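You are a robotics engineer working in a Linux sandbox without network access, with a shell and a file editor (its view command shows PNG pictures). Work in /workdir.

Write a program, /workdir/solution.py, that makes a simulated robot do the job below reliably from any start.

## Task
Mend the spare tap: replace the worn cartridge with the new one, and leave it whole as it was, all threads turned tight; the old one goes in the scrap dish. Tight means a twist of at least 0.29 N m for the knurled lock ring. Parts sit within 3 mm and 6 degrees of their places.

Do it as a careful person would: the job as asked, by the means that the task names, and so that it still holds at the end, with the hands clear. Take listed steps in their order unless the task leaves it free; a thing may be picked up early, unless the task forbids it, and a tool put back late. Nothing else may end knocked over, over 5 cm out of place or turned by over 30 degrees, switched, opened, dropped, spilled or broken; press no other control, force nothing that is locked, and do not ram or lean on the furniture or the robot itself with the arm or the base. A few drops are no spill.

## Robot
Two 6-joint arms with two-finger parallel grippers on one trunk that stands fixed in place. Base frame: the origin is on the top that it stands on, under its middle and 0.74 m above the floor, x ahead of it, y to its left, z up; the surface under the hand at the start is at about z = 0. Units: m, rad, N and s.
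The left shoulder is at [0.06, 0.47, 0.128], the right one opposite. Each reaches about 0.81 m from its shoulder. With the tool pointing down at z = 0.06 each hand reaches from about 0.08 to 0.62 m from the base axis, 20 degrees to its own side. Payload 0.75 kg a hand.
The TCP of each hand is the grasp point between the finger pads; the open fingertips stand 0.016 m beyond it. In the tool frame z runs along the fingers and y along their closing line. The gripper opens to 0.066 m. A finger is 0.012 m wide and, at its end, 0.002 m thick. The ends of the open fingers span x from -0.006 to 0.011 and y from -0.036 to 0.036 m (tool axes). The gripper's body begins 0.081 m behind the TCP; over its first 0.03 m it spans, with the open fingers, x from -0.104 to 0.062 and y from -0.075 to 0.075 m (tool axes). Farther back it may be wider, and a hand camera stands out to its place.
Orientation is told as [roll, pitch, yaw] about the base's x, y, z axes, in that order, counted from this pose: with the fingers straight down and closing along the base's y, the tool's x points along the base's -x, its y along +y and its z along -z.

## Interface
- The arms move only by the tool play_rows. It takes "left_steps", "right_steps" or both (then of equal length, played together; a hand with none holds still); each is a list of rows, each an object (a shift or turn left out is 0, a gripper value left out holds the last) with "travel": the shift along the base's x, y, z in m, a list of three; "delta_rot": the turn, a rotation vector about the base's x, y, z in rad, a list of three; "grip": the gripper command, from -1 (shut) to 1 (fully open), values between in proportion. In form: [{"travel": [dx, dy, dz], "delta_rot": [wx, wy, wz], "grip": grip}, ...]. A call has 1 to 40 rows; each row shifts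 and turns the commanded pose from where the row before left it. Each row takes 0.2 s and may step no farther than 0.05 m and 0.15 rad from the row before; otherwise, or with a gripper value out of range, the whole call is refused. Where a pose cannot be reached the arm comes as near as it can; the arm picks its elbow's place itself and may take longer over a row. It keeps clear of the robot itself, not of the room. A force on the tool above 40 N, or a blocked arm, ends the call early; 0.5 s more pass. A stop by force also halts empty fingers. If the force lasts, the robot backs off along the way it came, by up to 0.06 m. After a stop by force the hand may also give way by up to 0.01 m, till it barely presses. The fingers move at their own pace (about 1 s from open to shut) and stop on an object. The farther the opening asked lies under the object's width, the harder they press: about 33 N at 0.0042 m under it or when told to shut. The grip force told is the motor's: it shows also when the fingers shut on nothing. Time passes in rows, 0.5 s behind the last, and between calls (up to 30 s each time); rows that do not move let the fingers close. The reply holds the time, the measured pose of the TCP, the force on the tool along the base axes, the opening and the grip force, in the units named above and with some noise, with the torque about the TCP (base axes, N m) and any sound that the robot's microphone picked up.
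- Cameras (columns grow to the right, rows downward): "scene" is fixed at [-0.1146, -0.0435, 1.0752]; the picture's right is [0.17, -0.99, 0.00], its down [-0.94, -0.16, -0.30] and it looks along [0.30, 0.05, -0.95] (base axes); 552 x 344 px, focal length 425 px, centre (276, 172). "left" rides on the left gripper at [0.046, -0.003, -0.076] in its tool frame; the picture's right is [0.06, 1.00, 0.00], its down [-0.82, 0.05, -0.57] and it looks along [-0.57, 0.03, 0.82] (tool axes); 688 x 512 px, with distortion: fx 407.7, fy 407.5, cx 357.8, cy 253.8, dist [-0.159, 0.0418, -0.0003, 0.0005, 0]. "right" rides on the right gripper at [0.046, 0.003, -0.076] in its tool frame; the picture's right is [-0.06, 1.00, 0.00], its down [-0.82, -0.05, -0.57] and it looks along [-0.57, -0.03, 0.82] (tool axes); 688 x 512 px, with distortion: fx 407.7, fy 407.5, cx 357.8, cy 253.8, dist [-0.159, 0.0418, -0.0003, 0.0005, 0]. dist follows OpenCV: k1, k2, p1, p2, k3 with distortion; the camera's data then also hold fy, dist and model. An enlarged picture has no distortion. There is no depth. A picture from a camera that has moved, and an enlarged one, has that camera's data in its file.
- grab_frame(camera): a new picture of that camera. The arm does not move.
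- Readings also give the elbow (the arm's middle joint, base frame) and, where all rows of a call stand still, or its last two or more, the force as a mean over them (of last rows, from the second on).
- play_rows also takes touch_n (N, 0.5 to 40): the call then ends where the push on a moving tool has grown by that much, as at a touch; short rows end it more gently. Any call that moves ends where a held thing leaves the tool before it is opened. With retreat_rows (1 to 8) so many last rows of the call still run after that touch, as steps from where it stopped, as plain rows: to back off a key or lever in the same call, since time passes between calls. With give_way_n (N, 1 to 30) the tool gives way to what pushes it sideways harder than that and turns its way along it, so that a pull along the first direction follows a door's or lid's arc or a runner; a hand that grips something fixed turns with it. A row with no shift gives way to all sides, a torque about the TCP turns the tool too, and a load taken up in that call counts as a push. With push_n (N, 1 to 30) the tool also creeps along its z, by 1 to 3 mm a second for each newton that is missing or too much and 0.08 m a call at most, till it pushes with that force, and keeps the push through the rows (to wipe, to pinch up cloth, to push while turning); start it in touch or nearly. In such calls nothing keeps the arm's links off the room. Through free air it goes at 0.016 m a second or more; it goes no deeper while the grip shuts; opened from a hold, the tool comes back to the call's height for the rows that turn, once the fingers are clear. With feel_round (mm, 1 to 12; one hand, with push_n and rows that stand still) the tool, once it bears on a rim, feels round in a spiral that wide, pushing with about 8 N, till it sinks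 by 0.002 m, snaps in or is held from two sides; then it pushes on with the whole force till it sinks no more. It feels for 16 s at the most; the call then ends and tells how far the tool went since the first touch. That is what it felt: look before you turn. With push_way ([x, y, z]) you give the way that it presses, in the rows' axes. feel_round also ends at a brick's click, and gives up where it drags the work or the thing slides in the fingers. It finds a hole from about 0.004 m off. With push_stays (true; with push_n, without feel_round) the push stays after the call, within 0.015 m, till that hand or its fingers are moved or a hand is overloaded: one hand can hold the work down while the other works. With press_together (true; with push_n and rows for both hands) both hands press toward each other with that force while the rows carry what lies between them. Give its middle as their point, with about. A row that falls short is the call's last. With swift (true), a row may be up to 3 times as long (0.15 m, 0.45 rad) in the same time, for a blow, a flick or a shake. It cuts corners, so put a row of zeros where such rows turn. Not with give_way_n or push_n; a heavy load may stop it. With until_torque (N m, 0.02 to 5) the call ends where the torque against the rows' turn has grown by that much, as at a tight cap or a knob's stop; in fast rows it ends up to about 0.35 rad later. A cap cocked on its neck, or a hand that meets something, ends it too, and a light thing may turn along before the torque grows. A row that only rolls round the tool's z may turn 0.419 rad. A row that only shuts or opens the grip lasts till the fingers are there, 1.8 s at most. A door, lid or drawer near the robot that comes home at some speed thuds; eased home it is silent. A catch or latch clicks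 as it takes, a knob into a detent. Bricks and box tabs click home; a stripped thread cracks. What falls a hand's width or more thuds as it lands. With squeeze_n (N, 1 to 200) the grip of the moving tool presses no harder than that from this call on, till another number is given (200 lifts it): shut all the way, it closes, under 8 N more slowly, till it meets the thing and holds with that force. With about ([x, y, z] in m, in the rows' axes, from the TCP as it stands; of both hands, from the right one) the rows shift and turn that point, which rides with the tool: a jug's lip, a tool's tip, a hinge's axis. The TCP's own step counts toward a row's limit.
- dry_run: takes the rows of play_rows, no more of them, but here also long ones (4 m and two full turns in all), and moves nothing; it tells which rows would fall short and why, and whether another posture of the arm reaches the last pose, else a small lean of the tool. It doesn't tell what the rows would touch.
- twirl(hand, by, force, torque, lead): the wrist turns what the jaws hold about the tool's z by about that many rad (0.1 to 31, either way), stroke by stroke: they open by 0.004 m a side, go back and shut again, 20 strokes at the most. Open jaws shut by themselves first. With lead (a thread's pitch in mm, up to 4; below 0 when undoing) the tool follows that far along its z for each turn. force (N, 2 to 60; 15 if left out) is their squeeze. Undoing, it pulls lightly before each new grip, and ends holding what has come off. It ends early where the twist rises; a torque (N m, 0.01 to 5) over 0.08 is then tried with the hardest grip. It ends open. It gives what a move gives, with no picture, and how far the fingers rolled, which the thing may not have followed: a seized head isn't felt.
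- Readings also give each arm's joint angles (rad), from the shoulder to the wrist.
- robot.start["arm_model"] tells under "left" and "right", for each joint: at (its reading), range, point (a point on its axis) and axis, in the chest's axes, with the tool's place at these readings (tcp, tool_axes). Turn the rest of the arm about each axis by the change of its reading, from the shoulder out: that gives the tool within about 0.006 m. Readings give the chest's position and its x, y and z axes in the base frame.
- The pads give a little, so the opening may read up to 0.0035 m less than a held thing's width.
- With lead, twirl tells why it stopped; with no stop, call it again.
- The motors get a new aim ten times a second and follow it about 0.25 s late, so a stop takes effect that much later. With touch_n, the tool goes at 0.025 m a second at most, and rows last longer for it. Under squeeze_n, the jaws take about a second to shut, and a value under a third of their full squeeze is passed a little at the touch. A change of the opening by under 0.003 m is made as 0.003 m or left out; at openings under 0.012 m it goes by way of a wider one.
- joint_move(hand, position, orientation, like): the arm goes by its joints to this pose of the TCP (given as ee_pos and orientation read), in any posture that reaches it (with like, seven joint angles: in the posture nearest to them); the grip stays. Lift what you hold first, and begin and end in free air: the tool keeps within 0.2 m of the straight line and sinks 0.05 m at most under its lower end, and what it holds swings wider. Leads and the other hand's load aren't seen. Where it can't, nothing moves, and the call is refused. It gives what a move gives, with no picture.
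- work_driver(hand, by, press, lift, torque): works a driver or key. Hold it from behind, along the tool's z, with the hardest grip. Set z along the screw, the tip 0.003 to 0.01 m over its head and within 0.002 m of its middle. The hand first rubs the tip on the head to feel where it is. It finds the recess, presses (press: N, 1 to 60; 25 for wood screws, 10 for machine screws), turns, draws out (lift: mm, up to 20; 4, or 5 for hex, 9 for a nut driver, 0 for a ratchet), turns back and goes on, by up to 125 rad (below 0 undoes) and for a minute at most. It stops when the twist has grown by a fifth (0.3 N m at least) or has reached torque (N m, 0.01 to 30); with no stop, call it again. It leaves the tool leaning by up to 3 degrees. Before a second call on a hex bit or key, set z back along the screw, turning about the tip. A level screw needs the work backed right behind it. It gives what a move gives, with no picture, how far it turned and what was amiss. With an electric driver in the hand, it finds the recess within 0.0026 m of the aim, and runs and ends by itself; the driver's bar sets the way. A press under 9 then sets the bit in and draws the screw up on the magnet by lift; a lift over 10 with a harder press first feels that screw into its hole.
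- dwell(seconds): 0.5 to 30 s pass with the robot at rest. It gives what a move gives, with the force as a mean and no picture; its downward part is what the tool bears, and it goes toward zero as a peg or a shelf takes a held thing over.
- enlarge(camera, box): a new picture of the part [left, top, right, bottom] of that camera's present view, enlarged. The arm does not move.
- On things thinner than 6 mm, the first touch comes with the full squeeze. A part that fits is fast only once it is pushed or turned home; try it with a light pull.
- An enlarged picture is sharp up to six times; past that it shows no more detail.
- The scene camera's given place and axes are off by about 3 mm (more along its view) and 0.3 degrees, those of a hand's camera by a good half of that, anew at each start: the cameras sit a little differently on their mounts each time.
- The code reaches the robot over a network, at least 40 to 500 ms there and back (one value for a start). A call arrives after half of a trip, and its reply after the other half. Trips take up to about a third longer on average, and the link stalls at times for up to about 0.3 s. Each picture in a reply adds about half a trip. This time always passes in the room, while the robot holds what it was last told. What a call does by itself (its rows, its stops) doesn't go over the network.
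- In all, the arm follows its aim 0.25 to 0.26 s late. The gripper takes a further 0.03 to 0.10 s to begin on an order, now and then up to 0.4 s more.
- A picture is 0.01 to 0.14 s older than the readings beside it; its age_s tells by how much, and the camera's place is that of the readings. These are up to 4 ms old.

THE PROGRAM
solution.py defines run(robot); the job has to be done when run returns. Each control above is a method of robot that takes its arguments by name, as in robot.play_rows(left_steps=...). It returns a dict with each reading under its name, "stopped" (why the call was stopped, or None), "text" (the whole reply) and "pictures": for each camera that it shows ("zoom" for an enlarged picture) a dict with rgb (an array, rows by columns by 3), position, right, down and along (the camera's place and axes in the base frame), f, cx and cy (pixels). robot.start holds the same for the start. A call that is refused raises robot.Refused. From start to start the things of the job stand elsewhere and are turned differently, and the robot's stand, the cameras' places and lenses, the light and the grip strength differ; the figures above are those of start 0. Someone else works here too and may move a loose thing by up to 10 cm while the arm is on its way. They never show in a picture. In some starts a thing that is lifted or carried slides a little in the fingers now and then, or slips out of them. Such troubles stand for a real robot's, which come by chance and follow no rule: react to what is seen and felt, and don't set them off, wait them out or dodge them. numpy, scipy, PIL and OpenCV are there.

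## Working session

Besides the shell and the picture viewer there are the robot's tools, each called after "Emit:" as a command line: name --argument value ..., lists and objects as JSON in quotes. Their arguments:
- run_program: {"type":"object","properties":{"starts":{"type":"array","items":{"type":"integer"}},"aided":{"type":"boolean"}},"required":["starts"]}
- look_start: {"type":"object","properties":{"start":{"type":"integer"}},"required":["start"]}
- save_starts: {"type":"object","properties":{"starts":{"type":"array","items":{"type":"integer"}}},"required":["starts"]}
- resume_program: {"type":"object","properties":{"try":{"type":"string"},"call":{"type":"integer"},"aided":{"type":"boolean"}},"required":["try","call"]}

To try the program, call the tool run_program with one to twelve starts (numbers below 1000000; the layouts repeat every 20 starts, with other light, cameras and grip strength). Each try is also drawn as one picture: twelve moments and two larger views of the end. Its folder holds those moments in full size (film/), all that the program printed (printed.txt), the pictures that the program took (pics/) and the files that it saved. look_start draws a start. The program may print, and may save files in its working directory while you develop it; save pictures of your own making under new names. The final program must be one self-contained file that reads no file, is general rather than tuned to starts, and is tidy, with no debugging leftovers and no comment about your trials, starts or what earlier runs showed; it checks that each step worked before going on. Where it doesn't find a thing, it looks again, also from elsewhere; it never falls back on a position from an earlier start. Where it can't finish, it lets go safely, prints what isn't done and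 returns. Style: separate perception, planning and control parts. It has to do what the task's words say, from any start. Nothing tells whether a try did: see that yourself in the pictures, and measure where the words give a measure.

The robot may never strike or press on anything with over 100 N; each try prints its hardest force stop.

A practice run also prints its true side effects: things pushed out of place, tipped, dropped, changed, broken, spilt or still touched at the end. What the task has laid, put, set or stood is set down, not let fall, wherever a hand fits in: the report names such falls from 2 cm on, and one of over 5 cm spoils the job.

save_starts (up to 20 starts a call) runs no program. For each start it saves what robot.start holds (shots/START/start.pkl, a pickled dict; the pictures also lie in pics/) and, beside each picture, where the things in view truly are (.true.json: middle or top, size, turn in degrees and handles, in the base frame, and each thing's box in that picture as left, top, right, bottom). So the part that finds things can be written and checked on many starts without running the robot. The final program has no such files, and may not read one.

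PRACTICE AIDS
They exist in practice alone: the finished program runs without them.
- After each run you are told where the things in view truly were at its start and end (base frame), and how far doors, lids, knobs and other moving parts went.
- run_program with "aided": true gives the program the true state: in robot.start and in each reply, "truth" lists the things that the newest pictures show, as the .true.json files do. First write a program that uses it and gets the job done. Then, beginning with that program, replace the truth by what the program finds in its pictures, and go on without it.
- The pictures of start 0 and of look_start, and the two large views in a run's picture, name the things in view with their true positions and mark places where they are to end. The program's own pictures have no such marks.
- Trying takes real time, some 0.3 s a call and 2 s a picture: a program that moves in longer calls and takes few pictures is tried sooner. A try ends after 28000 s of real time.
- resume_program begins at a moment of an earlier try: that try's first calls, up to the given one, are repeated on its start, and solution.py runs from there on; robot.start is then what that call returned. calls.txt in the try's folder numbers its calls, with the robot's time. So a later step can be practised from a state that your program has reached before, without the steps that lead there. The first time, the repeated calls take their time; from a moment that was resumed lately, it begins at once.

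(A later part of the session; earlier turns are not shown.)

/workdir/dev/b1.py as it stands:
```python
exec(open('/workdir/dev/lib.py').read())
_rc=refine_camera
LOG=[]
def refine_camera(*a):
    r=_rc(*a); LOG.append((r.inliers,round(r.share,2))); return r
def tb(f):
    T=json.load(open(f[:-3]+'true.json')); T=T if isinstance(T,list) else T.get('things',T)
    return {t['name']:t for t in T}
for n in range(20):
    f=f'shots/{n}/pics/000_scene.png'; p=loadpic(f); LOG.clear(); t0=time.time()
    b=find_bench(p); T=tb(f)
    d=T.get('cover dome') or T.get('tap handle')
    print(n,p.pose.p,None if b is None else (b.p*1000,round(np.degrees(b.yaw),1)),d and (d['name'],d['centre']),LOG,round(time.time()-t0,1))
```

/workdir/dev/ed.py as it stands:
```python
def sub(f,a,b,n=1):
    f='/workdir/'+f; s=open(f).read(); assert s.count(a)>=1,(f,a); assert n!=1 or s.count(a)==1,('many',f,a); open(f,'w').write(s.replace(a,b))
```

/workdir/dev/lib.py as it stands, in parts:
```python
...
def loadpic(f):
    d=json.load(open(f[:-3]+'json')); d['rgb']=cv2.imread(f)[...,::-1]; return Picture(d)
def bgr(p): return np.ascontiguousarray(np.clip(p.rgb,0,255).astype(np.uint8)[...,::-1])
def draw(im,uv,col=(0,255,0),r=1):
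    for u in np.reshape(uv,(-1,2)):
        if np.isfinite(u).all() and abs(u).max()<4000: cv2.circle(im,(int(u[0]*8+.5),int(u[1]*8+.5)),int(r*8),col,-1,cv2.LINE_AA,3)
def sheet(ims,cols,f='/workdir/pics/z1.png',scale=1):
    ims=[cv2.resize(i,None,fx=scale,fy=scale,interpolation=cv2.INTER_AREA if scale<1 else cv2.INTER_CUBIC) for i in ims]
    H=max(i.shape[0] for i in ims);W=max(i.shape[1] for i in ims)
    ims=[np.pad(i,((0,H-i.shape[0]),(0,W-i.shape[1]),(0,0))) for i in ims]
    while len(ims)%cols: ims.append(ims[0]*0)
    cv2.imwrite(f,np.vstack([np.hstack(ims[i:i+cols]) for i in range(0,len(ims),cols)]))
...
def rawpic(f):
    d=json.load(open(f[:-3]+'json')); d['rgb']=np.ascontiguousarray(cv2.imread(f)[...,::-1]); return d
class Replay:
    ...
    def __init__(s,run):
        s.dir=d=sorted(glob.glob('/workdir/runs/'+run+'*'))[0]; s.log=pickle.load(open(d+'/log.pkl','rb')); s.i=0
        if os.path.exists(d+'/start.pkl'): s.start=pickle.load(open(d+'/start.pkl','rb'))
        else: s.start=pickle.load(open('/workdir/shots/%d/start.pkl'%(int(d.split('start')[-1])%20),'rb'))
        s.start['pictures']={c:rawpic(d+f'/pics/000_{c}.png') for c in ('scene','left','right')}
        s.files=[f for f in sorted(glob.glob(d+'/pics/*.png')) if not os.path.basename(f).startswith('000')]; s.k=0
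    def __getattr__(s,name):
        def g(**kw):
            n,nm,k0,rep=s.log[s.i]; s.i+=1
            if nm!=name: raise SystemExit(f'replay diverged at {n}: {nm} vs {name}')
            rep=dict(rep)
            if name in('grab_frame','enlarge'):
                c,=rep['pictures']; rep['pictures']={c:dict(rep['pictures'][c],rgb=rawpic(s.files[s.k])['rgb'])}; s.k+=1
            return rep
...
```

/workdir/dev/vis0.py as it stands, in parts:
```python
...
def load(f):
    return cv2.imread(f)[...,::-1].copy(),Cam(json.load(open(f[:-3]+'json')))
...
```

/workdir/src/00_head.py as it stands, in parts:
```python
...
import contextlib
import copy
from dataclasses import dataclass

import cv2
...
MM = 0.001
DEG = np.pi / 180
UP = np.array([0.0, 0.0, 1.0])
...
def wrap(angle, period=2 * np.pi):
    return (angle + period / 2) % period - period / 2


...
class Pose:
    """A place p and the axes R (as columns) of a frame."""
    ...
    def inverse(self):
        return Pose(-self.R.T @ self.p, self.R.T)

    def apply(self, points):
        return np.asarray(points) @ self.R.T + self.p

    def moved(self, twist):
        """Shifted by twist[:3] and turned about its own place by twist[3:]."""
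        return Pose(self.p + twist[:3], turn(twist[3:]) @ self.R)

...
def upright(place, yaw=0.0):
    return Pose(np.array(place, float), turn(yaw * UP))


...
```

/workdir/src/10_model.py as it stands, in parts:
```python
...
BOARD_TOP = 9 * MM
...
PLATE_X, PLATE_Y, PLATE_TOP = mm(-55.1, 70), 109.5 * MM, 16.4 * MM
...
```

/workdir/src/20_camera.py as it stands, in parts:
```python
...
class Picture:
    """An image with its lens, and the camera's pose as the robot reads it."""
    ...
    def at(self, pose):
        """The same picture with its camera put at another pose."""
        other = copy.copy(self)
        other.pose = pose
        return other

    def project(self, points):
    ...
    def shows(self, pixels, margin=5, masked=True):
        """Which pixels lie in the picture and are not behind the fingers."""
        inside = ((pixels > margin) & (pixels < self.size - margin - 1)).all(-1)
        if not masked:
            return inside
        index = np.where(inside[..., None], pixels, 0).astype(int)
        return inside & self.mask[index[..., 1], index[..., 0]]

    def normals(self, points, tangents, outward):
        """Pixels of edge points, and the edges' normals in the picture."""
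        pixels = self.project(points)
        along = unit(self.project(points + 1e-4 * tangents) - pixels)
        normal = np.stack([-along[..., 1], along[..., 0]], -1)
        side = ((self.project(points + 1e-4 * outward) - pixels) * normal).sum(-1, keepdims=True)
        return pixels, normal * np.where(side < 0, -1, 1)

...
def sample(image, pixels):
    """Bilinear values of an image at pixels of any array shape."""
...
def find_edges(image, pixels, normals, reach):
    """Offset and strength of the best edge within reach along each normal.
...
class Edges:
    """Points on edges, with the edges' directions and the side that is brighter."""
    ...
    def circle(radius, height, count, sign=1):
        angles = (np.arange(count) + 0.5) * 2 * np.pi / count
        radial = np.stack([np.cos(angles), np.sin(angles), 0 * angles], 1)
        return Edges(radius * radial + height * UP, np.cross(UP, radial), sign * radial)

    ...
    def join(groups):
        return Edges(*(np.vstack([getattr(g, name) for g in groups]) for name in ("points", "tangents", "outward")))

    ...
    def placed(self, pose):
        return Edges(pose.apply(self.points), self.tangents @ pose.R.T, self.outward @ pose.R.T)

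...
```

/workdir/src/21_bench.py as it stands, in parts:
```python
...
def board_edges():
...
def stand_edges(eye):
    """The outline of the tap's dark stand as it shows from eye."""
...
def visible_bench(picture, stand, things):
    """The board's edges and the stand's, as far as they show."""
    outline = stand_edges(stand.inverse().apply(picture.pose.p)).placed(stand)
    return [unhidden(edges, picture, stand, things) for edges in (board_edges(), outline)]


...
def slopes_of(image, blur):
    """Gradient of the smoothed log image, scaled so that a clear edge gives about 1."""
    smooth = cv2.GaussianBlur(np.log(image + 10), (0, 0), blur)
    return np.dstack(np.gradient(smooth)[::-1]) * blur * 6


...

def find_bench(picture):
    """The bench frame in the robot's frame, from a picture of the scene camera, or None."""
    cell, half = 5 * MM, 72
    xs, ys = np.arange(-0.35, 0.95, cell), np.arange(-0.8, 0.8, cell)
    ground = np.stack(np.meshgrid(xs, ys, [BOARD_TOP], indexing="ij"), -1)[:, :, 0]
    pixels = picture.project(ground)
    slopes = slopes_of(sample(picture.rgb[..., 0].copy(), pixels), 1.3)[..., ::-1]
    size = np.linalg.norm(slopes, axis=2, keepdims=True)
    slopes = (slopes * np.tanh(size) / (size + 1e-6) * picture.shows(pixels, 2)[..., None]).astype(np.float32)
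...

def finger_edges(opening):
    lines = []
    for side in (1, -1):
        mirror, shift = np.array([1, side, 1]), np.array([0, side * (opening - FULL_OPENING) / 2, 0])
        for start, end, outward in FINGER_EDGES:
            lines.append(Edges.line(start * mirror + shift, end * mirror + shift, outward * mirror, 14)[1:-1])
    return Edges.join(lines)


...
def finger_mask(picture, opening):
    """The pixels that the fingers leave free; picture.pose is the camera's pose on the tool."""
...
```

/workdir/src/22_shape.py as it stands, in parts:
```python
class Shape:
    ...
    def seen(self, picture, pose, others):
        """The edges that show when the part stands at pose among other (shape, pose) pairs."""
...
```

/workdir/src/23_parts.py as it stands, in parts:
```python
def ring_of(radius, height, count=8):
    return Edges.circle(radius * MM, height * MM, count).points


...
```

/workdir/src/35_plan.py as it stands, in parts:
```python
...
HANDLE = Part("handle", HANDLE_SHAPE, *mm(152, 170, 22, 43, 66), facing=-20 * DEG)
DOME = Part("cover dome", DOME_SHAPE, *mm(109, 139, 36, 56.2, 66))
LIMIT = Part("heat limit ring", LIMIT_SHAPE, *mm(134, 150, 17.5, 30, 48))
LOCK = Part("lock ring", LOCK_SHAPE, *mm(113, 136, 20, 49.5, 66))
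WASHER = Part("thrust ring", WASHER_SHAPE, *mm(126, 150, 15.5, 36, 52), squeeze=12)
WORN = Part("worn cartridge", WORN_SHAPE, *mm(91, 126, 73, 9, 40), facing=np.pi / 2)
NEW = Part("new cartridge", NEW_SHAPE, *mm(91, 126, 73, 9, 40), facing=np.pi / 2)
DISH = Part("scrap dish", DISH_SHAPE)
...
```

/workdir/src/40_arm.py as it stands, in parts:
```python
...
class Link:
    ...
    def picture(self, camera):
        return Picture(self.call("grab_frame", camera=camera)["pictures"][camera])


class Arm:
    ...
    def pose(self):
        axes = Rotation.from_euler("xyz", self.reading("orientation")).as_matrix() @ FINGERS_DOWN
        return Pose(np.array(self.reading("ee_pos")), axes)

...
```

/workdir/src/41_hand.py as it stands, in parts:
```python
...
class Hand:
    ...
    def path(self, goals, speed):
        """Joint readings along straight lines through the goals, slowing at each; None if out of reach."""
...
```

```bash
cd /workdir; cat > dev/b2.py <<'E'
exec(open('/workdir/dev/lib.py').read())
ims=[]
for n in (1,18):
    f=f'shots/{n}/pics/000_scene.png'; p=loadpic(f)
    T=json.load(open(f[:-3]+'true.json'))
    if n==1:
        for t in (T if isinstance(T,list) else T['things']): print({k:v for k,v in t.items() if k in('name','centre','size','yaw')})
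    b=upright((0.223,0.03,0) if n==1 else (0.173,-0.02,0))
    v=p.at(b.inverse()@p.pose); im=cv2.resize(bgr(p),None,fx=2,fy=2,interpolation=cv2.INTER_CUBIC)
    for e in visible_bench(v,upright((0,0,0)),[]): draw(im,v.project(e.points)*2+0.5)
    ims.append(im)
    covariance = np.diag([0.03] * 6 + [0.002, 0.002, 0.005]) ** 2
    r=refine_camera(v,np.zeros(3),np.zeros(9),covariance,[],(5,3,2,2)); print(r.inliers,r.share,r.change)
sheet(ims,1)
E
python dev/b2.py
```

```text
{'name': 'new cartridge', 'centre': [0.268, -0.155, 0.047], 'size': [0.041, 0.035, 0.075], 'yaw': -60.0}
{'name': 'cover dome', 'centre': [0.223, 0.03, 0.129], 'size': [0.057, 0.057, 0.04], 'yaw': -90.0}
{'name': 'tap handle', 'centre': [0.19, 0.03, 0.168], 'size': [0.044, 0.111, 0.031], 'yaw': -90.0}
{'name': 'scrap dish inside', 'size': [0.086, 0.086], 'yaw': 4.0}
{'name': 'tap stand', 'centre': [0.231, 0.003, 0.065], 'size': [0.274, 0.125, 0.112], 'yaw': -90.0}
{'name': 'scrap dish', 'centre': [0.255, -0.251, 0.022], 'size': [0.095, 0.095, 0.025], 'yaw': 4.0}
{'name': 'tap leaflet', 'centre': [0.439, -0.063, 0.133], 'size': [0.42, 0.193, 0.265], 'yaw': -91.0}
{'name': 'tap parts board', 'centre': [0.208, 0.03, 0.01], 'size': [0.67, 0.2, 0.02], 'yaw': -90.0}
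{'name': 'yellow t-shirt', 'centre': [0.369, -0.507, 0.037]}
{'name': 'washing basket', 'centre': [0.378, -0.51, 0.04], 'size': [0.3, 0.215, 0.08], 'yaw': 0.0}
{'name': 'filter leaflet', 'centre': [0.667, 0.03, 0.133], 'size': [0.42, 0.193, 0.265], 'yaw': -90.0}
151 0.7512437810945274 [-0.01  0.    0.01  0.   -0.01 -0.    0.   -0.    0.  ]
247 0.8458904109589042 [-0.   -0.01  0.    0.    0.    0.   -0.    0.   -0.  ]
```

View /workdir/pics/z1.png

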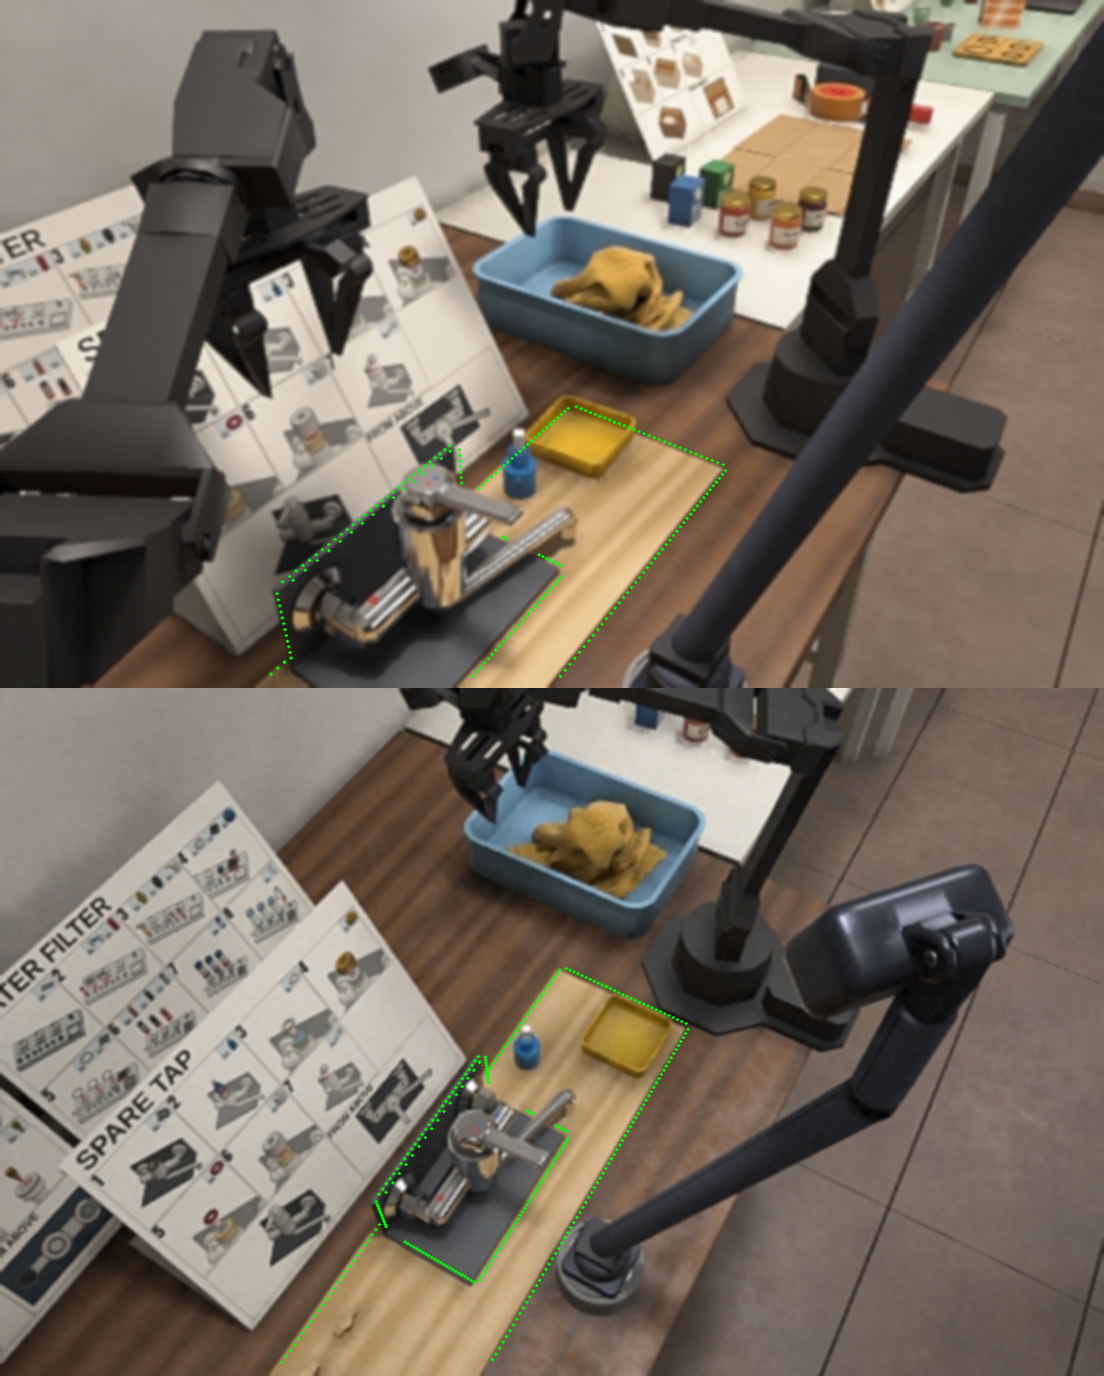

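Emit:
save_starts --starts '[21,41,61,81,101,121,22,26,32,37,38,39,52,57,58,59,20,25,30,35]'

```text
shots/21: start.pkl, pics/000_scene.true.json, pics/000_right.true.json, pics/000_left.true.json
shots/41: start.pkl, pics/000_scene.true.json, pics/000_right.true.json, pics/000_left.true.json
shots/61: start.pkl, pics/000_scene.true.json, pics/000_right.true.json, pics/000_left.true.json
shots/81: start.pkl, pics/000_scene.true.json, pics/000_right.true.json, pics/000_left.true.json
shots/101: start.pkl, pics/000_scene.true.json, pics/000_right.true.json, pics/000_left.true.json
shots/121: start.pkl, pics/000_scene.true.json, pics/000_right.true.json, pics/000_left.true.json
shots/22: start.pkl, pics/000_scene.true.json, pics/000_right.true.json, pics/000_left.true.json
shots/26: start.pkl, pics/000_scene.true.json, pics/000_right.true.json, pics/000_left.true.json
shots/32: start.pkl, pics/000_scene.true.json, pics/000_right.true.json, pics/000_left.true.json
shots/37: start.pkl, pics/000_scene.true.json, pics/000_right.true.json, pics/000_left.true.json
shots/38: start.pkl, pics/000_scene.true.json, pics/000_right.true.json, pics/000_left.true.json
shots/39: start.pkl, pics/000_scene.true.json, pics/000_right.true.json, pics/000_left.true.json
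shots/52: start.pkl, pics/000_scene.true.json, pics/000_right.true.json, pics/000_left.true.json
shots/57: start.pkl, pics/000_scene.true.json, pics/000_right.true.json, pics/000_left.true.json
shots/58: start.pkl, pics/000_scene.true.json, pics/000_right.true.json, pics/000_left.true.json
shots/59: start.pkl, pics/000_scene.true.json, pics/000_right.true.json, pics/000_left.true.json
shots/20: start.pkl, pics/000_scene.true.json, pics/000_right.true.json, pics/000_left.true.json
shots/25: start.pkl, pics/000_scene.true.json, pics/000_right.true.json, pics/000_left.true.json
shots/30: start.pkl, pics/000_scene.true.json, pics/000_right.true.json, pics/000_left.true.json
shots/35: start.pkl, pics/000_scene.true.json, pics/000_right.true.json, pics/000_left.true.json
```

```bash
cd /workdir; sed -i 's/for n in range(20):/for n in sorted(map(int,os.listdir("shots")),key=lambda n:(n%20,n)):/' dev/b1.py; sed -i 's/d and (d\[.name.\],d\[.centre.\])/d and d["centre"][:2]/' dev/b1.py; python dev/b1.py | sed 's/np.float64//; s/array//'
```

```text
0 [-0.11 -0.04  1.08] (([225.81,  30.43,  -0.  ]), (-0.2)) [0.223, 0.03] [(329, 0.92), (329, 0.92), (328, 0.91), (274, 0.82)] 1.1
20 [-0.1  -0.07  1.01] (([226.64,  26.5 ,  -0.  ]), (0.3)) [0.223, 0.03] [(327, 0.91), (327, 0.91), (267, 0.8), (327, 0.91)] 1.0
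1 [-0.17  0.45  0.66] None [0.223, 0.03] [(75, 0.24), (69, 0.22), (70, 0.23), (78, 0.25)] 1.0
21 [-0.04 -0.1   0.98] (([227.2 ,  28.36,  -0.  ]), (0.3)) [0.223, 0.03] [(309, 0.88), (309, 0.88), (239, 0.74), (240, 0.74)] 1.0
41 [-0.08 -0.04  1.1 ] (([229.37,  26.42,  -0.  ]), (0.1)) [0.223, 0.03] [(313, 0.87), (313, 0.87), (253, 0.75), (313, 0.87)] 1.1
61 [-0.1   0.08  1.1 ] (([225.08,  31.35,  -0.  ]), (0.1)) [0.223, 0.03] [(308, 0.86), (308, 0.86), (247, 0.73), (308, 0.86)] 1.0
81 [-0.07 -0.04  0.97] (([224.58,  32.3 ,   0.  ]), (0.2)) [0.223, 0.03] [(307, 0.86), (308, 0.86), (249, 0.74), (307, 0.86)] 1.0
101 [-0.04 -0.01  0.97] (([231.39,  34.95,   0.  ]), (0.1)) [0.223, 0.03] [(310, 0.86), (310, 0.86), (240, 0.71), (311, 0.87)] 1.0
121 [-0.1   0.36  0.79] (([225.46,  32.78,  -0.  ]), (-0.1)) [0.223, 0.03] [(186, 0.8), (186, 0.8), (186, 0.8), (187, 0.8)] 1.0
2 [-0.05  0.09  1.  ] (([221.44,  32.55,  -0.  ]), (-0.0)) [0.223, 0.03] [(272, 0.86), (272, 0.86), (272, 0.86), (215, 0.73)] 1.0
22 [-0.16  0.18  1.07] (([222.81,  29.27,  -0.  ]), (0.2)) [0.223, 0.03] [(335, 0.94), (335, 0.94), (243, 0.74), (335, 0.94)] 1.0
3 [-0.11 -0.08  1.04] (([221.1 ,  28.53,  -0.  ]), (0.1)) [0.223, 0.03] [(324, 0.9), (324, 0.9), (265, 0.79), (324, 0.9)] 1.0
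4 [-0.13 -0.23  0.97] (([222.84,  27.05,  -0.  ]), (-0.0)) [0.223, 0.03] [(320, 0.91), (322, 0.92), (320, 0.91), (237, 0.74)] 1.0
5 [-0.06 -0.19  0.98] (([225.71,  26.82,  -0.  ]), (0.0)) [0.223, 0.03] [(315, 0.9), (315, 0.9), (315, 0.9), (251, 0.78)] 1.0
25 [-0.06 -0.24  0.98] (([221.32,  33.81,  -0.  ]), (0.0)) [0.223, 0.03] [(315, 0.9), (316, 0.91), (316, 0.91), (249, 0.77)] 1.0
6 [-0.19 -0.41  0.87] (([226.85,  34.58,  -0.  ]), (0.2)) [0.223, 0.03] [(296, 0.88), (295, 0.88), (229, 0.75), (295, 0.88)] 1.0
26 [-0.08  0.36  1.06] (([219.48,  25.56,  -0.  ]), (-0.2)) [0.223, 0.03] [(262, 0.87), (262, 0.87), (262, 0.87), (190, 0.7)] 1.0
7 [-0.09 -0.16  0.99] (([230.06,  25.81,  -0.  ]), (-0.0)) [0.223, 0.03] [(323, 0.92), (323, 0.92), (323, 0.92), (252, 0.79)] 1.0
8 [-0.09 -0.04  0.99] (([224.33,  29.09,  -0.  ]), (0.4)) [0.223, 0.03] [(320, 0.89), (319, 0.89), (260, 0.78), (260, 0.78)] 1.0
9 [-0.16 -0.04  0.98] (([223.66,  30.67,  -0.  ]), (-0.1)) [0.223, 0.03] [(334, 0.93), (335, 0.93), (264, 0.8), (334, 0.93)] 1.0
10 [-0.1  -0.25  1.  ] (([227.77,  35.75,  -0.  ]), (-0.1)) [0.223, 0.03] [(313, 0.9), (313, 0.9), (313, 0.9), (230, 0.72)] 1.0
30 [-0.23 -0.15  1.35] (([225.04,  27.62,  -0.  ]), (0.1)) [0.223, 0.03] [(326, 0.91), (326, 0.91), (325, 0.91), (273, 0.82)] 1.0
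11 [-0.2  -0.08  1.12] (([174.72, -14.31,   0.  ]), (0.1)) [0.173, -0.02] [(308, 0.86), (308, 0.86), (308, 0.86), (245, 0.73)] 1.0
12 [-0.23 -0.61  0.71] (([224.51,  31.27,   0.  ]), (-0.0)) [0.223, 0.03] [(289, 0.85), (289, 0.85), (289, 0.85), (224, 0.73)] 1.0
32 [-0.07 -0.09  1.02] (([220.11,  27.24,  -0.  ]), (-0.1)) [0.223, 0.03] [(335, 0.93), (336, 0.94), (335, 0.93), (266, 0.79)] 1.0
52 [-0.24  0.21  1.41] (([219.63,  31.22,  -0.  ]), (0.0)) [0.223, 0.03] [(338, 0.94), (337, 0.94), (267, 0.8), (338, 0.94)] 1.0
13 [-0.13 -0.11  1.06] (([213.1 ,  28.94,  -0.  ]), (0.3)) [0.223, 0.03] [(333, 0.93), (333, 0.93), (270, 0.81), (333, 0.93)] 1.0
14 [-0.17 -0.23  1.14] (([173.88, -17.43,  -0.  ]), (0.2)) [0.173, -0.02] [(322, 0.91), (322, 0.91), (322, 0.91), (261, 0.81)] 1.0
15 [-0.07  0.1   1.1 ] (([224.09,  29.88,   0.  ]), (0.0)) [0.223, 0.03] [(327, 0.91), (328, 0.91), (261, 0.77), (328, 0.92)] 1.1
35 [-0.29  0.11  1.4 ] (([222.3 ,  27.34,  -0.  ]), (-0.2)) [0.223, 0.03] [(324, 0.9), (324, 0.9), (324, 0.9), (239, 0.72)] 1.0
16 [-0.18  0.03  1.16] (([176.49, -25.63,   0.  ]), (-0.0)) [0.173, -0.02] [(327, 0.91), (327, 0.91), (327, 0.91), (266, 0.79)] 1.0
17 [-0.45 -0.64  1.04] (([231.31,  29.26,   0.  ]), (0.1)) [0.223, 0.03] [(304, 0.88), (304, 0.88), (304, 0.88), (226, 0.73)] 1.0
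37 [-0.13  0.21  1.07] (([220.55,  28.43,   0.  ]), (0.0)) [0.223, 0.03] [(332, 0.94), (331, 0.94), (331, 0.94), (243, 0.75)] 1.0
57 [-0.14  0.05  0.97] (([224.41,  36.7 ,  -0.  ]), (0.1)) [0.223, 0.03] [(334, 0.93), (334, 0.93), (262, 0.79), (333, 0.93)] 1.0
18 [-0.13  0.35  1.08] (([177.72, -14.48,  -0.  ]), (-0.1)) [0.173, -0.02] [(247, 0.85), (247, 0.85), (247, 0.85), (172, 0.65)] 1.0
38 [-0.36 -0.04  1.48] (([166.94, -28.99,  -0.  ]), (0.5)) [0.173, -0.02] [(298, 0.83), (229, 0.69), (299, 0.83), (226, 0.68)] 1.0
58 [-0.3  -0.41  0.94] (([167.94, -16.69,  -0.  ]), (0.3)) [0.173, -0.02] [(309, 0.89), (308, 0.89), (309, 0.89), (228, 0.72)] 1.0
19 [-0.12 -0.53  0.83] (([226.3 ,  24.33,  -0.  ]), (0.2)) [0.223, 0.03] [(290, 0.84), (290, 0.84), (291, 0.85), (200, 0.64)] 1.0
39 [-0.1   0.15  0.96] (([219.14,  31.56,  -0.  ]), (0.1)) [0.223, 0.03] [(298, 0.88), (298, 0.88), (298, 0.88), (223, 0.74)] 1.1
59 [-0.12 -0.04  0.99] (([224.03,  30.3 ,  -0.  ]), (0.4)) [0.223, 0.03] [(335, 0.93), (335, 0.93), (241, 0.72), (242, 0.73)] 1.1
```

```bash
cd /workdir; python - <<'E'
exec(open('dev/ed.py').read())
s=open('src/21_bench.py').read()
a=s.index('def find_bench(picture):'); b=s.index('def finger_edges(opening):')
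new='''def bench_guesses(picture):
    """Poses of the bench in the robot's frame at which its outline suits a picture, the best first."""
    cell, half = 5 * MM, 72
    xs, ys = np.arange(-0.35, 0.95, cell), np.arange(-0.8, 0.8, cell)
    pixels = picture.project(np.stack(np.meshgrid(xs, ys, [BOARD_TOP], indexing="ij"), -1)[:, :, 0])
    slopes = slopes_of(sample(picture.rgb[..., 0].copy(), pixels), 1.3)[..., ::-1]
    size = np.linalg.norm(slopes, axis=2, keepdims=True)
    slopes = (slopes * np.tanh(size) / (size + 1e-6) * picture.shows(pixels, 2)[..., None]).astype(np.float32)
    outline = Edges.join([board_edges()] + 2 * [stand_edges(np.zeros(3))])
    outline = outline[outline.points[:, 2] <= PLATE_TOP]
    peaks = []
    for yaw in np.radians(np.arange(-180, 180, 1.5)):
        edges = outline.placed(upright(np.zeros(3), yaw))
        stamp = np.zeros((2 * half + 1, 2 * half + 1, 2), np.float32)
        np.add.at(stamp, tuple((np.round(edges.points[:, :2] / cell).astype(int) + half).T), edges.outward[:, :2])
        scores = cv2.matchTemplate(slopes, stamp, cv2.TM_CCORR)
        for _ in range(4):
            _, score, _, (j, i) = cv2.minMaxLoc(scores)
            peaks.append((score, upright([xs[i + half], ys[j + half], 0], yaw)))
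            cv2.circle(scores, (j, i), 5, 0, -1)
    guesses = []
    for _, bench in sorted(peaks, key=lambda peak: -peak[0]):
        if all(np.linalg.norm(bench.p - g.p) > 20 * MM or abs(wrap(bench.yaw - g.yaw)) > 5 * DEG for g in guesses):
            guesses.append(bench)
            yield bench


def find_bench(picture):
    """The bench frame in the robot's frame, from a picture of the scene camera, or None."""
    covariance = np.diag([0.03] * 6 + [0.002, 0.002, 0.005]) ** 2
    best, score = None, 35
    for bench in itertools.islice(bench_guesses(picture), 40):
        view = picture.at(bench.inverse() @ picture.pose)
        fit = refine_camera(view, np.zeros(3), np.zeros(9), covariance, [], (8, 5, 3, 2, 2))
        found = picture.pose @ view.pose.moved(fit.change[:6]).inverse()
        if fit.inliers * fit.share ** 2 > score and found.tilt < 3 * DEG:
            best, score = upright(found.p * [1, 1, 0], found.yaw), fit.inliers * fit.share ** 2
    return best


'''
open('src/21_bench.py','w').write(s[:a]+new+s[b:])
sub('src/00_head.py','import copy\n','import copy\nimport itertools\n')
E
cat > dev/b1.py <<'E'
exec(open('/workdir/dev/lib.py').read())
_rc=refine_camera
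LOG=[]
def refine_camera(*a):
    r=_rc(*a); LOG.append((round(r.inliers*r.share**2),len(LOG),r.inliers,round(r.share,2))); return r
def tb(f):
    T=json.load(open(f[:-3]+'true.json')); T=T if isinstance(T,list) else T.get('things',T)
    return {t['name']:t for t in T}
def crop(f,box):
    d=rawpic(f); x0,y0,x1,y1=box; d['rgb']=d['rgb'][y0:y1,x0:x1]; d['cx']-=x0; d['cy']-=y0; return Picture(d)
for n in map(int,sys.argv[2:]):
    f=f'shots/{n}/pics/000_scene.png'; p=loadpic(f); T=tb(f); c=np.array(T['cover dome']['centre'])*[1,1,0]
    u=p.project(c+[0,0,0.05]).astype(int)
    boxes=[(0,0,552,344)]
    if sys.argv[1]=='crop': boxes=[(max(u[0]-40,0),0,552,344),(0,0,u[0]+40,344),(0,0,552,min(344,u[1]+40))]
    for box in boxes:
        p=crop(f,box); LOG.clear(); t0=time.time(); b=find_bench(p)
        print(n,None if b is None else ((b.p-c)[:2]*1000,round(float(np.degrees(b.yaw)),1)),sorted(LOG)[::-1][:3],round(time.time()-t0,1))
E
python dev/b1.py full 1 121 18 26 12 17 19 38 2 0; python dev/b1.py crop 0 12 18 19 38 121 6 52
```

```text
1 (array([ 6.45, -2.49]), 0.1) [(85, 26, 151, 0.75), (85, 7, 151, 0.75), (37, 30, 98, 0.61)] 2.4
121 (array([2.16, 2.29]), 0.0) [(120, 7, 187, 0.8), (120, 6, 187, 0.8), (119, 0, 186, 0.8)] 2.4
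18 (array([4.72, 5.51]), -0.1) [(177, 0, 247, 0.85), (122, 5, 218, 0.75), (74, 2, 185, 0.63)] 2.4
26 (array([-3.52, -4.44]), -0.2) [(200, 9, 262, 0.87), (200, 5, 262, 0.87), (200, 0, 262, 0.87)] 2.4
12 (array([1.17, 0.8 ]), -0.1) [(214, 3, 292, 0.86), (207, 0, 288, 0.85), (122, 1, 225, 0.74)] 2.6
17 (array([ 6.8 , -2.06]), -0.1) [(241, 5, 306, 0.89), (236, 6, 304, 0.88), (236, 2, 304, 0.88)] 2.6
19 (array([ 3.3 , -5.66]), 0.2) [(206, 6, 290, 0.84), (206, 5, 290, 0.84), (206, 4, 290, 0.84)] 2.6
38 (array([-6.18, -7.87]), 0.2) [(206, 8, 299, 0.83), (204, 3, 298, 0.83), (204, 0, 298, 0.83)] 2.6
2 (array([-1.62,  2.14]), 0.1) [(204, 5, 273, 0.86), (203, 6, 272, 0.86), (203, 0, 272, 0.86)] 2.4
0 (array([2.67, 0.88]), -0.3) [(276, 5, 329, 0.92), (274, 0, 328, 0.91), (184, 16, 288, 0.8)] 2.6
0 (array([-1.01,  3.41]), -0.3) [(142, 0, 192, 0.86), (137, 7, 188, 0.85), (135, 9, 188, 0.85)] 2.4
0 (array([3.14, 1.8 ]), -0.3) [(164, 4, 208, 0.89), (149, 0, 199, 0.87), (147, 6, 198, 0.86)] 2.3
0 (array([2.65, 0.3 ]), -0.1) [(192, 4, 242, 0.89), (192, 0, 242, 0.89), (119, 1, 188, 0.8)] 2.4
12 (array([2.71, 0.91]), -0.4) [(126, 4, 200, 0.79), (125, 0, 199, 0.79), (70, 2, 162, 0.66)] 2.4
12 (array([-2.98, -3.87]), -0.5) [(163, 3, 210, 0.88), (161, 21, 209, 0.88), (159, 0, 208, 0.87)] 2.3
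12 (array([5.35, 6.55]), 0.4) [(109, 4, 177, 0.78), (108, 2, 177, 0.78), (107, 0, 176, 0.78)] 2.3
18 (array([4.09, 6.04]), -0.0) [(148, 2, 199, 0.86), (125, 5, 187, 0.82), (123, 0, 186, 0.81)] 2.3
18 (array([8.41, 3.93]), 0.2) [(137, 17, 178, 0.88), (75, 6, 144, 0.72), (66, 0, 139, 0.69)] 2.2
18 (array([4.65, 5.01]), -0.1) [(102, 3, 165, 0.79), (102, 0, 165, 0.79), (91, 9, 159, 0.76)] 2.4
19 (array([ 3.87, -5.48]), 0.1) [(145, 11, 222, 0.81), (144, 0, 221, 0.81), (143, 5, 221, 0.8)] 2.4
19 (array([ 3.01, -5.37]), 0.1) [(212, 3, 239, 0.94), (212, 0, 239, 0.94), (209, 5, 238, 0.94)] 2.5
19 (array([ 3.82, -4.39]), 0.2) [(160, 6, 198, 0.9), (160, 2, 198, 0.9), (160, 0, 198, 0.9)] 2.6
38 (array([-8.33, -6.86]), 0.2) [(127, 0, 211, 0.78), (126, 3, 211, 0.77), (125, 10, 210, 0.77)] 2.6
38 (array([ -9.77, -10.07]), 0.1) [(92, 4, 174, 0.73), (89, 0, 172, 0.72), (88, 36, 171, 0.72)] 2.5
38 (array([-6.3 , -8.75]), 0.4) [(157, 11, 222, 0.84), (157, 4, 222, 0.84), (157, 0, 222, 0.84)] 2.8
121 (array([2.47, 1.07]), 0.0) [(96, 9, 146, 0.81), (95, 27, 145, 0.81), (95, 0, 145, 0.81)] 2.6
121 None [(8, 32, 68, 0.34), (7, 29, 78, 0.29), (6, 19, 80, 0.27)] 2.5
121 (array([2.33, 1.76]), -0.0) [(89, 14, 149, 0.77), (89, 3, 149, 0.77), (29, 5, 92, 0.56)] 2.8
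6 (array([5.82, 4.64]), -0.1) [(130, 0, 188, 0.83), (127, 12, 185, 0.83), (127, 5, 185, 0.83)] 2.8
6 (array([3.28, 5.71]), 0.0) [(161, 4, 205, 0.89), (160, 6, 204, 0.89), (160, 0, 204, 0.89)] 2.6
6 (array([4.82, 6.67]), 0.2) [(125, 0, 183, 0.83), (120, 2, 180, 0.82), (119, 7, 180, 0.81)] 2.8
52 (array([-1.85,  1.15]), -0.4) [(209, 3, 238, 0.94), (201, 25, 232, 0.93), (201, 0, 235, 0.93)] 2.7
52 (array([-2.15,  1.64]), 0.0) [(217, 38, 246, 0.94), (217, 29, 246, 0.94), (217, 22, 246, 0.94)] 2.8
52 (array([-4.46,  0.49]), 0.4) [(238, 3, 269, 0.94), (228, 0, 265, 0.93), (225, 8, 264, 0.92)] 2.8
```

```bash
cd /workdir; cat > dev/cases.py <<'E'
exec(open('/workdir/dev/lib.py').read())
PARTS={p.name:p for p in (HANDLE,DOME,LIMIT,LOCK,WASHER,WORN,NEW,DISH)}
def unflat(a):
    if isinstance(a,tuple) and len(a) and isinstance(a[0],str): return Pose(a[1],a[2]) if a[0]=='pose' else PARTS[a[1]].shape
    if isinstance(a,list):
        return tuple(unflat(x) for x in a) if len(a)==2 and isinstance(a[0],tuple) and a[0][0]=='shape' else [unflat(x) for x in a]
    return a
def truth_pose(name,t,origin):
    if t is None: return None
    c=np.array(t['centre'])-origin; yaw=np.radians(t['yaw']+90)
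    if name=='handle': return upright([c[0]+0.033*np.cos(yaw),c[1]+0.033*np.sin(yaw),c[2]-0.0158],yaw)
    return upright([c[0],c[1],c[2]-t['size'][2]/2],yaw)
def load_cases(pat):
    for d in sorted(glob.glob('/workdir/runs/'+pat+'*')):
        if not os.path.exists(d+'/cases.pkl'): continue
        log=pickle.load(open(d+'/log.pkl','rb')); grabs=[n for n,name,*_ in log if name=='grab_frame']
        files=[f for f in sorted(glob.glob(d+'/pics/*.png')) if not os.path.basename(f).startswith('000')]
        files=files[len(files)-len(grabs):]
        for c in pickle.load(open(d+'/cases.pkl','rb')):
            if c['n'] not in grabs: continue
            c['file']=files[grabs.index(c['n'])]; c['run']=os.path.basename(d); yield c
def case_pic(c):
    p=loadpic(c['file']); m,opening,side=c['mount']
    if m is not None: p.mask=finger_mask(p.at(unflat(m)),opening)
    return p.at(Pose(*c['cam']))
def overlay(p,shape,pose,others=[],size=130,zoom=3):
    im=bgr(p); u=p.project(pose.p+shape.height/2*UP); x0,y0=np.clip(u-size,0,p.size-2*size).astype(int)
    im=cv2.resize(im[y0:y0+2*size,x0:x0+2*size],None,fx=zoom,fy=zoom,interpolation=cv2.INTER_CUBIC)
    e=shape.seen(p,pose,others).placed(pose); px,nr=p.normals(e.points,e.tangents,e.outward); off,st=find_edges(p.rgb,px,nr,2)
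    ok=(st>10)&(abs(off)<1)
    draw(im,(px[ok]-[x0,y0]+.5)*zoom-.5,(0,255,0)); draw(im,(px[~ok]-[x0,y0]+.5)*zoom-.5,(255,0,255)); return im
E
cat > dev/c1.py <<'E'
exec(open('/workdir/dev/cases.py').read())
ims=[]
for c in load_cases('029'):
    if c['part']=='heat limit ring' and c['kind']=='find_near':
        print(c['run'],c['n'],round(c['share'],2),c['inliers'],c['file'][-14:])
        if len(ims)<8:
            p=case_pic(c); ims.append(overlay(p,LIMIT.shape,unflat(c['found']),unflat(c['args'][1]),size=60,zoom=3))
        if 'start2' in c['run']: ims.append(overlay(case_pic(c),LIMIT.shape,unflat(c['found']),unflat(c['args'][1]),size=60,zoom=3))
sheet(ims,4)
E
python dev/c1.py
```

```text
029_start0 40 0.7 73 s/052_left.png
029_start0 53 0.75 85 s/069_left.png
029_start0 241 0.75 85 s/284_left.png
029_start0 256 0.68 54 s/300_left.png
029_start2 39 0.43 46 s/054_left.png
029_start2 41 0.0 0 s/056_left.png
029_start3 40 0.72 75 s/052_left.png
029_start3 52 0.76 86 s/067_left.png
029_start3 229 0.75 85 s/271_left.png
029_start3 247 0.61 45 s/290_left.png
```

View /workdir/pics/z1.png

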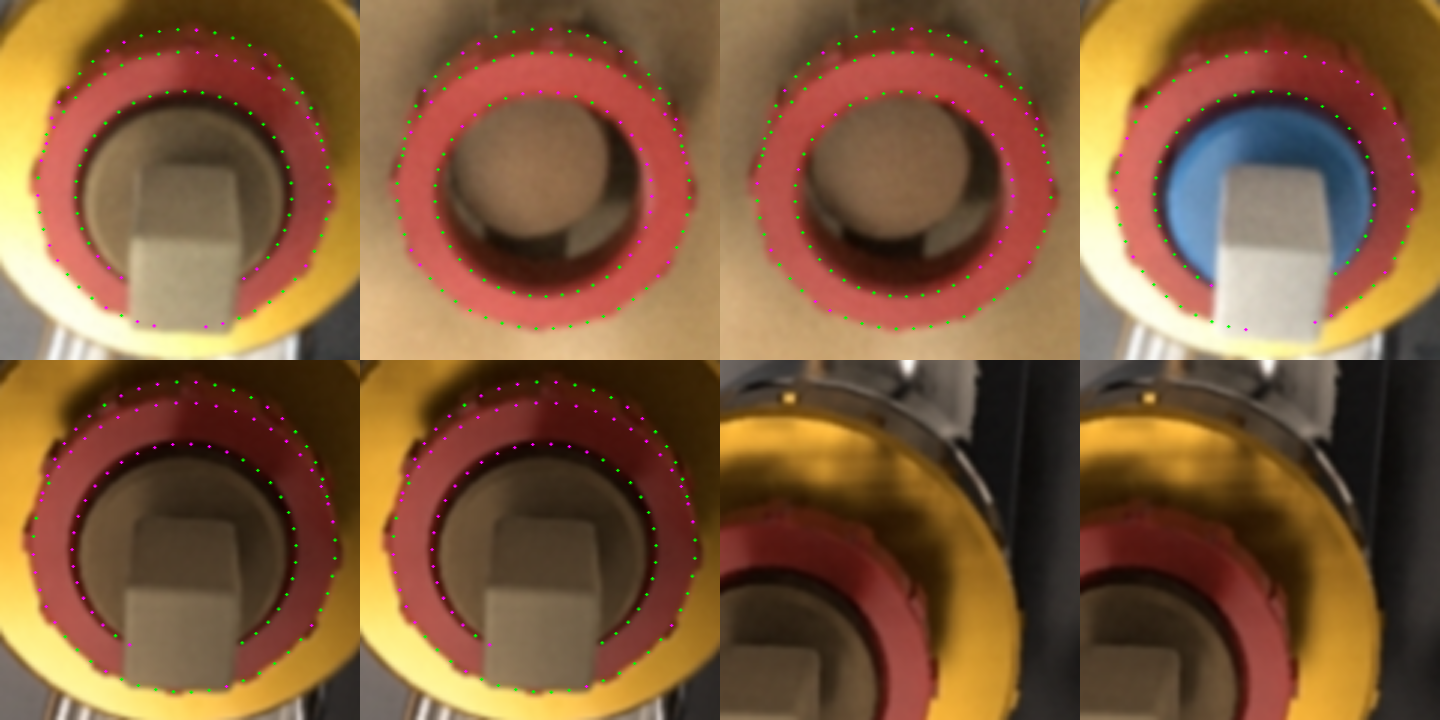

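```bash
cd /workdir; cat > dev/c2.py <<'E'
exec(open('/workdir/dev/cases.py').read())
PP={'lock ring':ring_of(21,21,12),'thrust ring':ring_of(15,5,12),'worn cartridge':ring_of(14,34.2,12),'new cartridge':ring_of(14,34.2,12),'cover dome':ring_of(18,40,12),'heat limit ring':ring_of(13.8,9,12),'scrap dish':ring_of(30,4,12)}
R=[]
for c in load_cases('02'):
    if c['part'] in PP and c['found'] is not None and c['share']>0.3:
        t=truth_pose(c['part'],c['truth'],c['origin']); f=unflat(c['found'])
        if t is None or np.linalg.norm(t.p-f.p)>0.005: continue
        p=case_pic(c); px=p.project(f.apply(PP[c['part']])); px=px[p.shows(px)]
        if not len(px): continue
        v=sample(p.rgb,px); s=(v[:,0]-v[:,2])/(v[:,0]+10)
        R.append((c['part'],c['kind'],c['run'],c['n'],round(c['share'],2),c['inliers'],round(f.p[2]*1000),np.median(v,0).round(),np.percentile(s,[15,50,85])))
for r in sorted(R,key=lambda r:r[:4]):
    if r[0]!='scrap dish' and '029' in r[2]: print(*r)
E
python dev/c2.py
```

```text
cover dome find_anywhere 029_start3 249 0.91 116 9 [92. 93. 89.] [-0.04  0.    0.06]
cover dome find_held 029_start0 32 0.87 125 50 [159. 154. 143.] [-0.01  0.09  0.1 ]
cover dome find_held 029_start0 263 0.93 132 174 [161. 155. 143.] [-0.    0.08  0.11]
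cover dome find_held 029_start2 31 0.93 133 50 [97. 87. 77.] [0.1  0.15 0.2 ]
cover dome find_held 029_start3 32 0.94 132 50 [91. 90. 83.] [-0.03 -0.    0.07]
cover dome find_held 029_start3 256 0.92 130 176 [91. 94. 90.] [-0.05 -0.03  0.07]
cover dome find_near 029_start0 26 0.9 166 109 [160. 154. 143.] [0.01 0.08 0.1 ]
cover dome find_near 029_start0 38 0.86 165 9 [171. 166. 157.] [0.04 0.08 0.11]
cover dome find_near 029_start0 258 0.86 165 9 [166. 161. 150.] [0.01 0.09 0.1 ]
cover dome find_near 029_start0 272 0.66 123 109 [156. 149. 139.] [0.03 0.08 0.1 ]
cover dome find_near 029_start0 278 0.89 165 109 [170. 165. 155.] [0.   0.08 0.1 ]
cover dome find_near 029_start2 24 0.92 171 109 [101.  91.  80.] [0.12 0.15 0.19]
cover dome find_near 029_start2 37 0.8 153 9 [97. 86. 75.] [0.12 0.15 0.21]
cover dome find_near 029_start3 26 0.93 173 109 [91. 91. 85.] [-0.05 -0.    0.06]
cover dome find_near 029_start3 38 0.85 163 9 [88. 90. 87.] [-0.04 -0.01  0.07]
cover dome find_near 029_start3 251 0.89 171 9 [88. 89. 86.] [-0.04  0.01  0.07]
cover dome find_near 029_start3 266 0.72 134 109 [94. 96. 92.] [-0.05 -0.    0.07]
cover dome find_near 029_start3 273 0.9 168 109 [92. 93. 87.] [-0.05  0.    0.07]
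heat limit ring find_held 029_start0 46 0.77 68 58 [164.  78.  72.] [0.46 0.53 0.6 ]
heat limit ring find_held 029_start0 248 0.8 70 175 [149.  74.  67.] [0.42 0.51 0.6 ]
heat limit ring find_held 029_start3 46 0.84 75 59 [110.  59.  57.] [0.35 0.46 0.58]
heat limit ring find_held 029_start3 234 0.8 70 175 [97. 51. 49.] [0.35 0.44 0.57]
heat limit ring find_near 029_start0 40 0.7 73 134 [181.  87.  79.] [0.42 0.55 0.6 ]
heat limit ring find_near 029_start0 53 0.75 85 18 [198.  86.  77.] [0.55 0.59 0.61]
heat limit ring find_near 029_start0 241 0.75 85 18 [187.  80.  71.] [0.55 0.58 0.62]
heat limit ring find_near 029_start0 256 0.68 54 134 [185.  89.  81.] [0.37 0.53 0.59]
heat limit ring find_near 029_start2 39 0.43 46 134 [126.  65.  55.] [0.5  0.55 0.67]
heat limit ring find_near 029_start3 40 0.72 75 134 [100.  55.  52.] [0.37 0.5  0.64]
heat limit ring find_near 029_start3 52 0.76 86 18 [114.  51.  48.] [0.49 0.53 0.58]
heat limit ring find_near 029_start3 229 0.75 85 18 [113.  51.  48.] [0.5  0.53 0.59]
heat limit ring find_near 029_start3 247 0.61 45 134 [112.  60.  58.] [0.27 0.48 0.61]
lock ring find_held 029_start0 93 0.88 100 57 [208. 160.  55.] [0.3  0.72 0.74]
lock ring find_held 029_start0 183 0.78 89 174 [237. 190.  68.] [0.04 0.68 0.72]
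lock ring find_held 029_start3 85 0.88 100 57 [157. 128.  46.] [0.51 0.69 0.73]
lock ring find_held 029_start3 171 0.88 99 176 [150. 120.  40.] [0.45 0.69 0.71]
lock ring find_near 029_start0 55 0.86 103 113 [213. 175.  59.] [0.27 0.71 0.73]
lock ring find_near 029_start0 100 0.89 121 9 [208. 159.  51.] [0.44 0.72 0.73]
lock ring find_near 029_start0 178 0.89 121 9 [205. 157.  48.] [0.46 0.73 0.74]
lock ring find_near 029_start0 189 0.85 103 119 [231. 178.  58.] [0.14 0.72 0.72]
lock ring find_near 029_start0 239 0.83 100 114 [231. 178.  59.] [0.24 0.7  0.72]
lock ring find_near 029_start3 54 0.9 108 113 [116. 102.  39.] [0.48 0.69 0.73]
lock ring find_near 029_start3 92 0.93 126 9 [137. 107.  34.] [0.58 0.7  0.72]
lock ring find_near 029_start3 165 0.9 122 9 [128.  99.  30.] [0.6  0.7  0.71]
lock ring find_near 029_start3 178 0.9 109 119 [143. 113.  36.] [0.58 0.69 0.71]
lock ring find_near 029_start3 227 0.86 103 114 [149. 118.  39.] [0.57 0.69 0.72]
new cartridge find_anywhere 029_start0 119 0.87 162 9 [ 59. 116. 165.] [-1.78 -1.54 -1.15]
new cartridge find_anywhere 029_start3 108 0.94 175 8 [ 51. 101. 150.] [-1.79 -1.67 -1.48]
new cartridge find_held 029_start0 147 0.85 82 128 [ 32.  81. 119.] [-2.43 -2.12  0.03]
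new cartridge find_held 029_start3 135 0.7 66 137 [18. 53. 82.] [-2.67 -2.33 -1.83]
new cartridge find_near 029_start0 141 0.86 158 9 [ 42. 101. 148.] [-2.15 -1.9  -0.85]
new cartridge find_near 029_start0 161 0.78 138 91 [ 41.  91. 138.] [-2.   -1.64 -0.96]
new cartridge find_near 029_start3 129 0.9 159 9 [ 31.  83. 131.] [-2.55 -2.22 -0.73]
new cartridge find_near 029_start3 148 0.79 143 91 [ 31.  64. 101.] [-2.29 -1.62 -0.8 ]
thrust ring find_held 029_start0 110 0.84 79 58 [181. 175. 161.] [0.09 0.1  0.11]
thrust ring find_held 029_start0 168 0.79 76 177 [179. 172. 160.] [0.09 0.1  0.11]
thrust ring find_held 029_start3 100 0.78 75 59 [122. 124. 119.] [0.   0.02 0.05]
thrust ring find_held 029_start3 155 0.78 75 177 [108. 110. 106.] [-0.01  0.02  0.05]
thrust ring find_near 029_start0 102 0.62 62 126 [190. 177. 157.] [0.09 0.12 0.18]
thrust ring find_near 029_start0 117 0.67 82 18 [217. 210. 194.] [0.08 0.1  0.11]
thrust ring find_near 029_start0 163 0.66 81 18 [223. 216. 200.] [0.07 0.1  0.11]
thrust ring find_near 029_start0 176 0.61 60 126 [189. 191. 179.] [-0.03  0.08  0.09]
thrust ring find_near 029_start3 94 0.79 80 126 [108. 106.  95.] [0.01 0.04 0.24]
thrust ring find_near 029_start3 106 0.8 97 18 [145. 148. 143.] [0.02 0.02 0.03]
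thrust ring find_near 029_start3 150 0.8 98 18 [133. 135. 130.] [0.02 0.02 0.02]
thrust ring find_near 029_start3 163 0.71 72 126 [121. 124. 120.] [-0.12 -0.    0.03]
worn cartridge find_held 029_start0 130 0.73 74 89 [113.  91.  65.] [0.34 0.4  0.4 ]
worn cartridge find_held 029_start3 121 0.74 74 94 [73. 60. 43.] [0.3  0.36 0.36]
worn cartridge find_near 029_start0 123 0.79 140 91 [96. 77. 53.] [0.36 0.41 0.42]
worn cartridge find_near 029_start0 139 0.86 152 12 [124.  99.  69.] [0.35 0.41 0.42]
worn cartridge find_near 029_start3 112 0.77 138 91 [75. 62. 44.] [0.32 0.37 0.38]
worn cartridge find_near 029_start3 127 0.84 151 13 [79. 65. 47.] [0.32 0.36 0.37]
```

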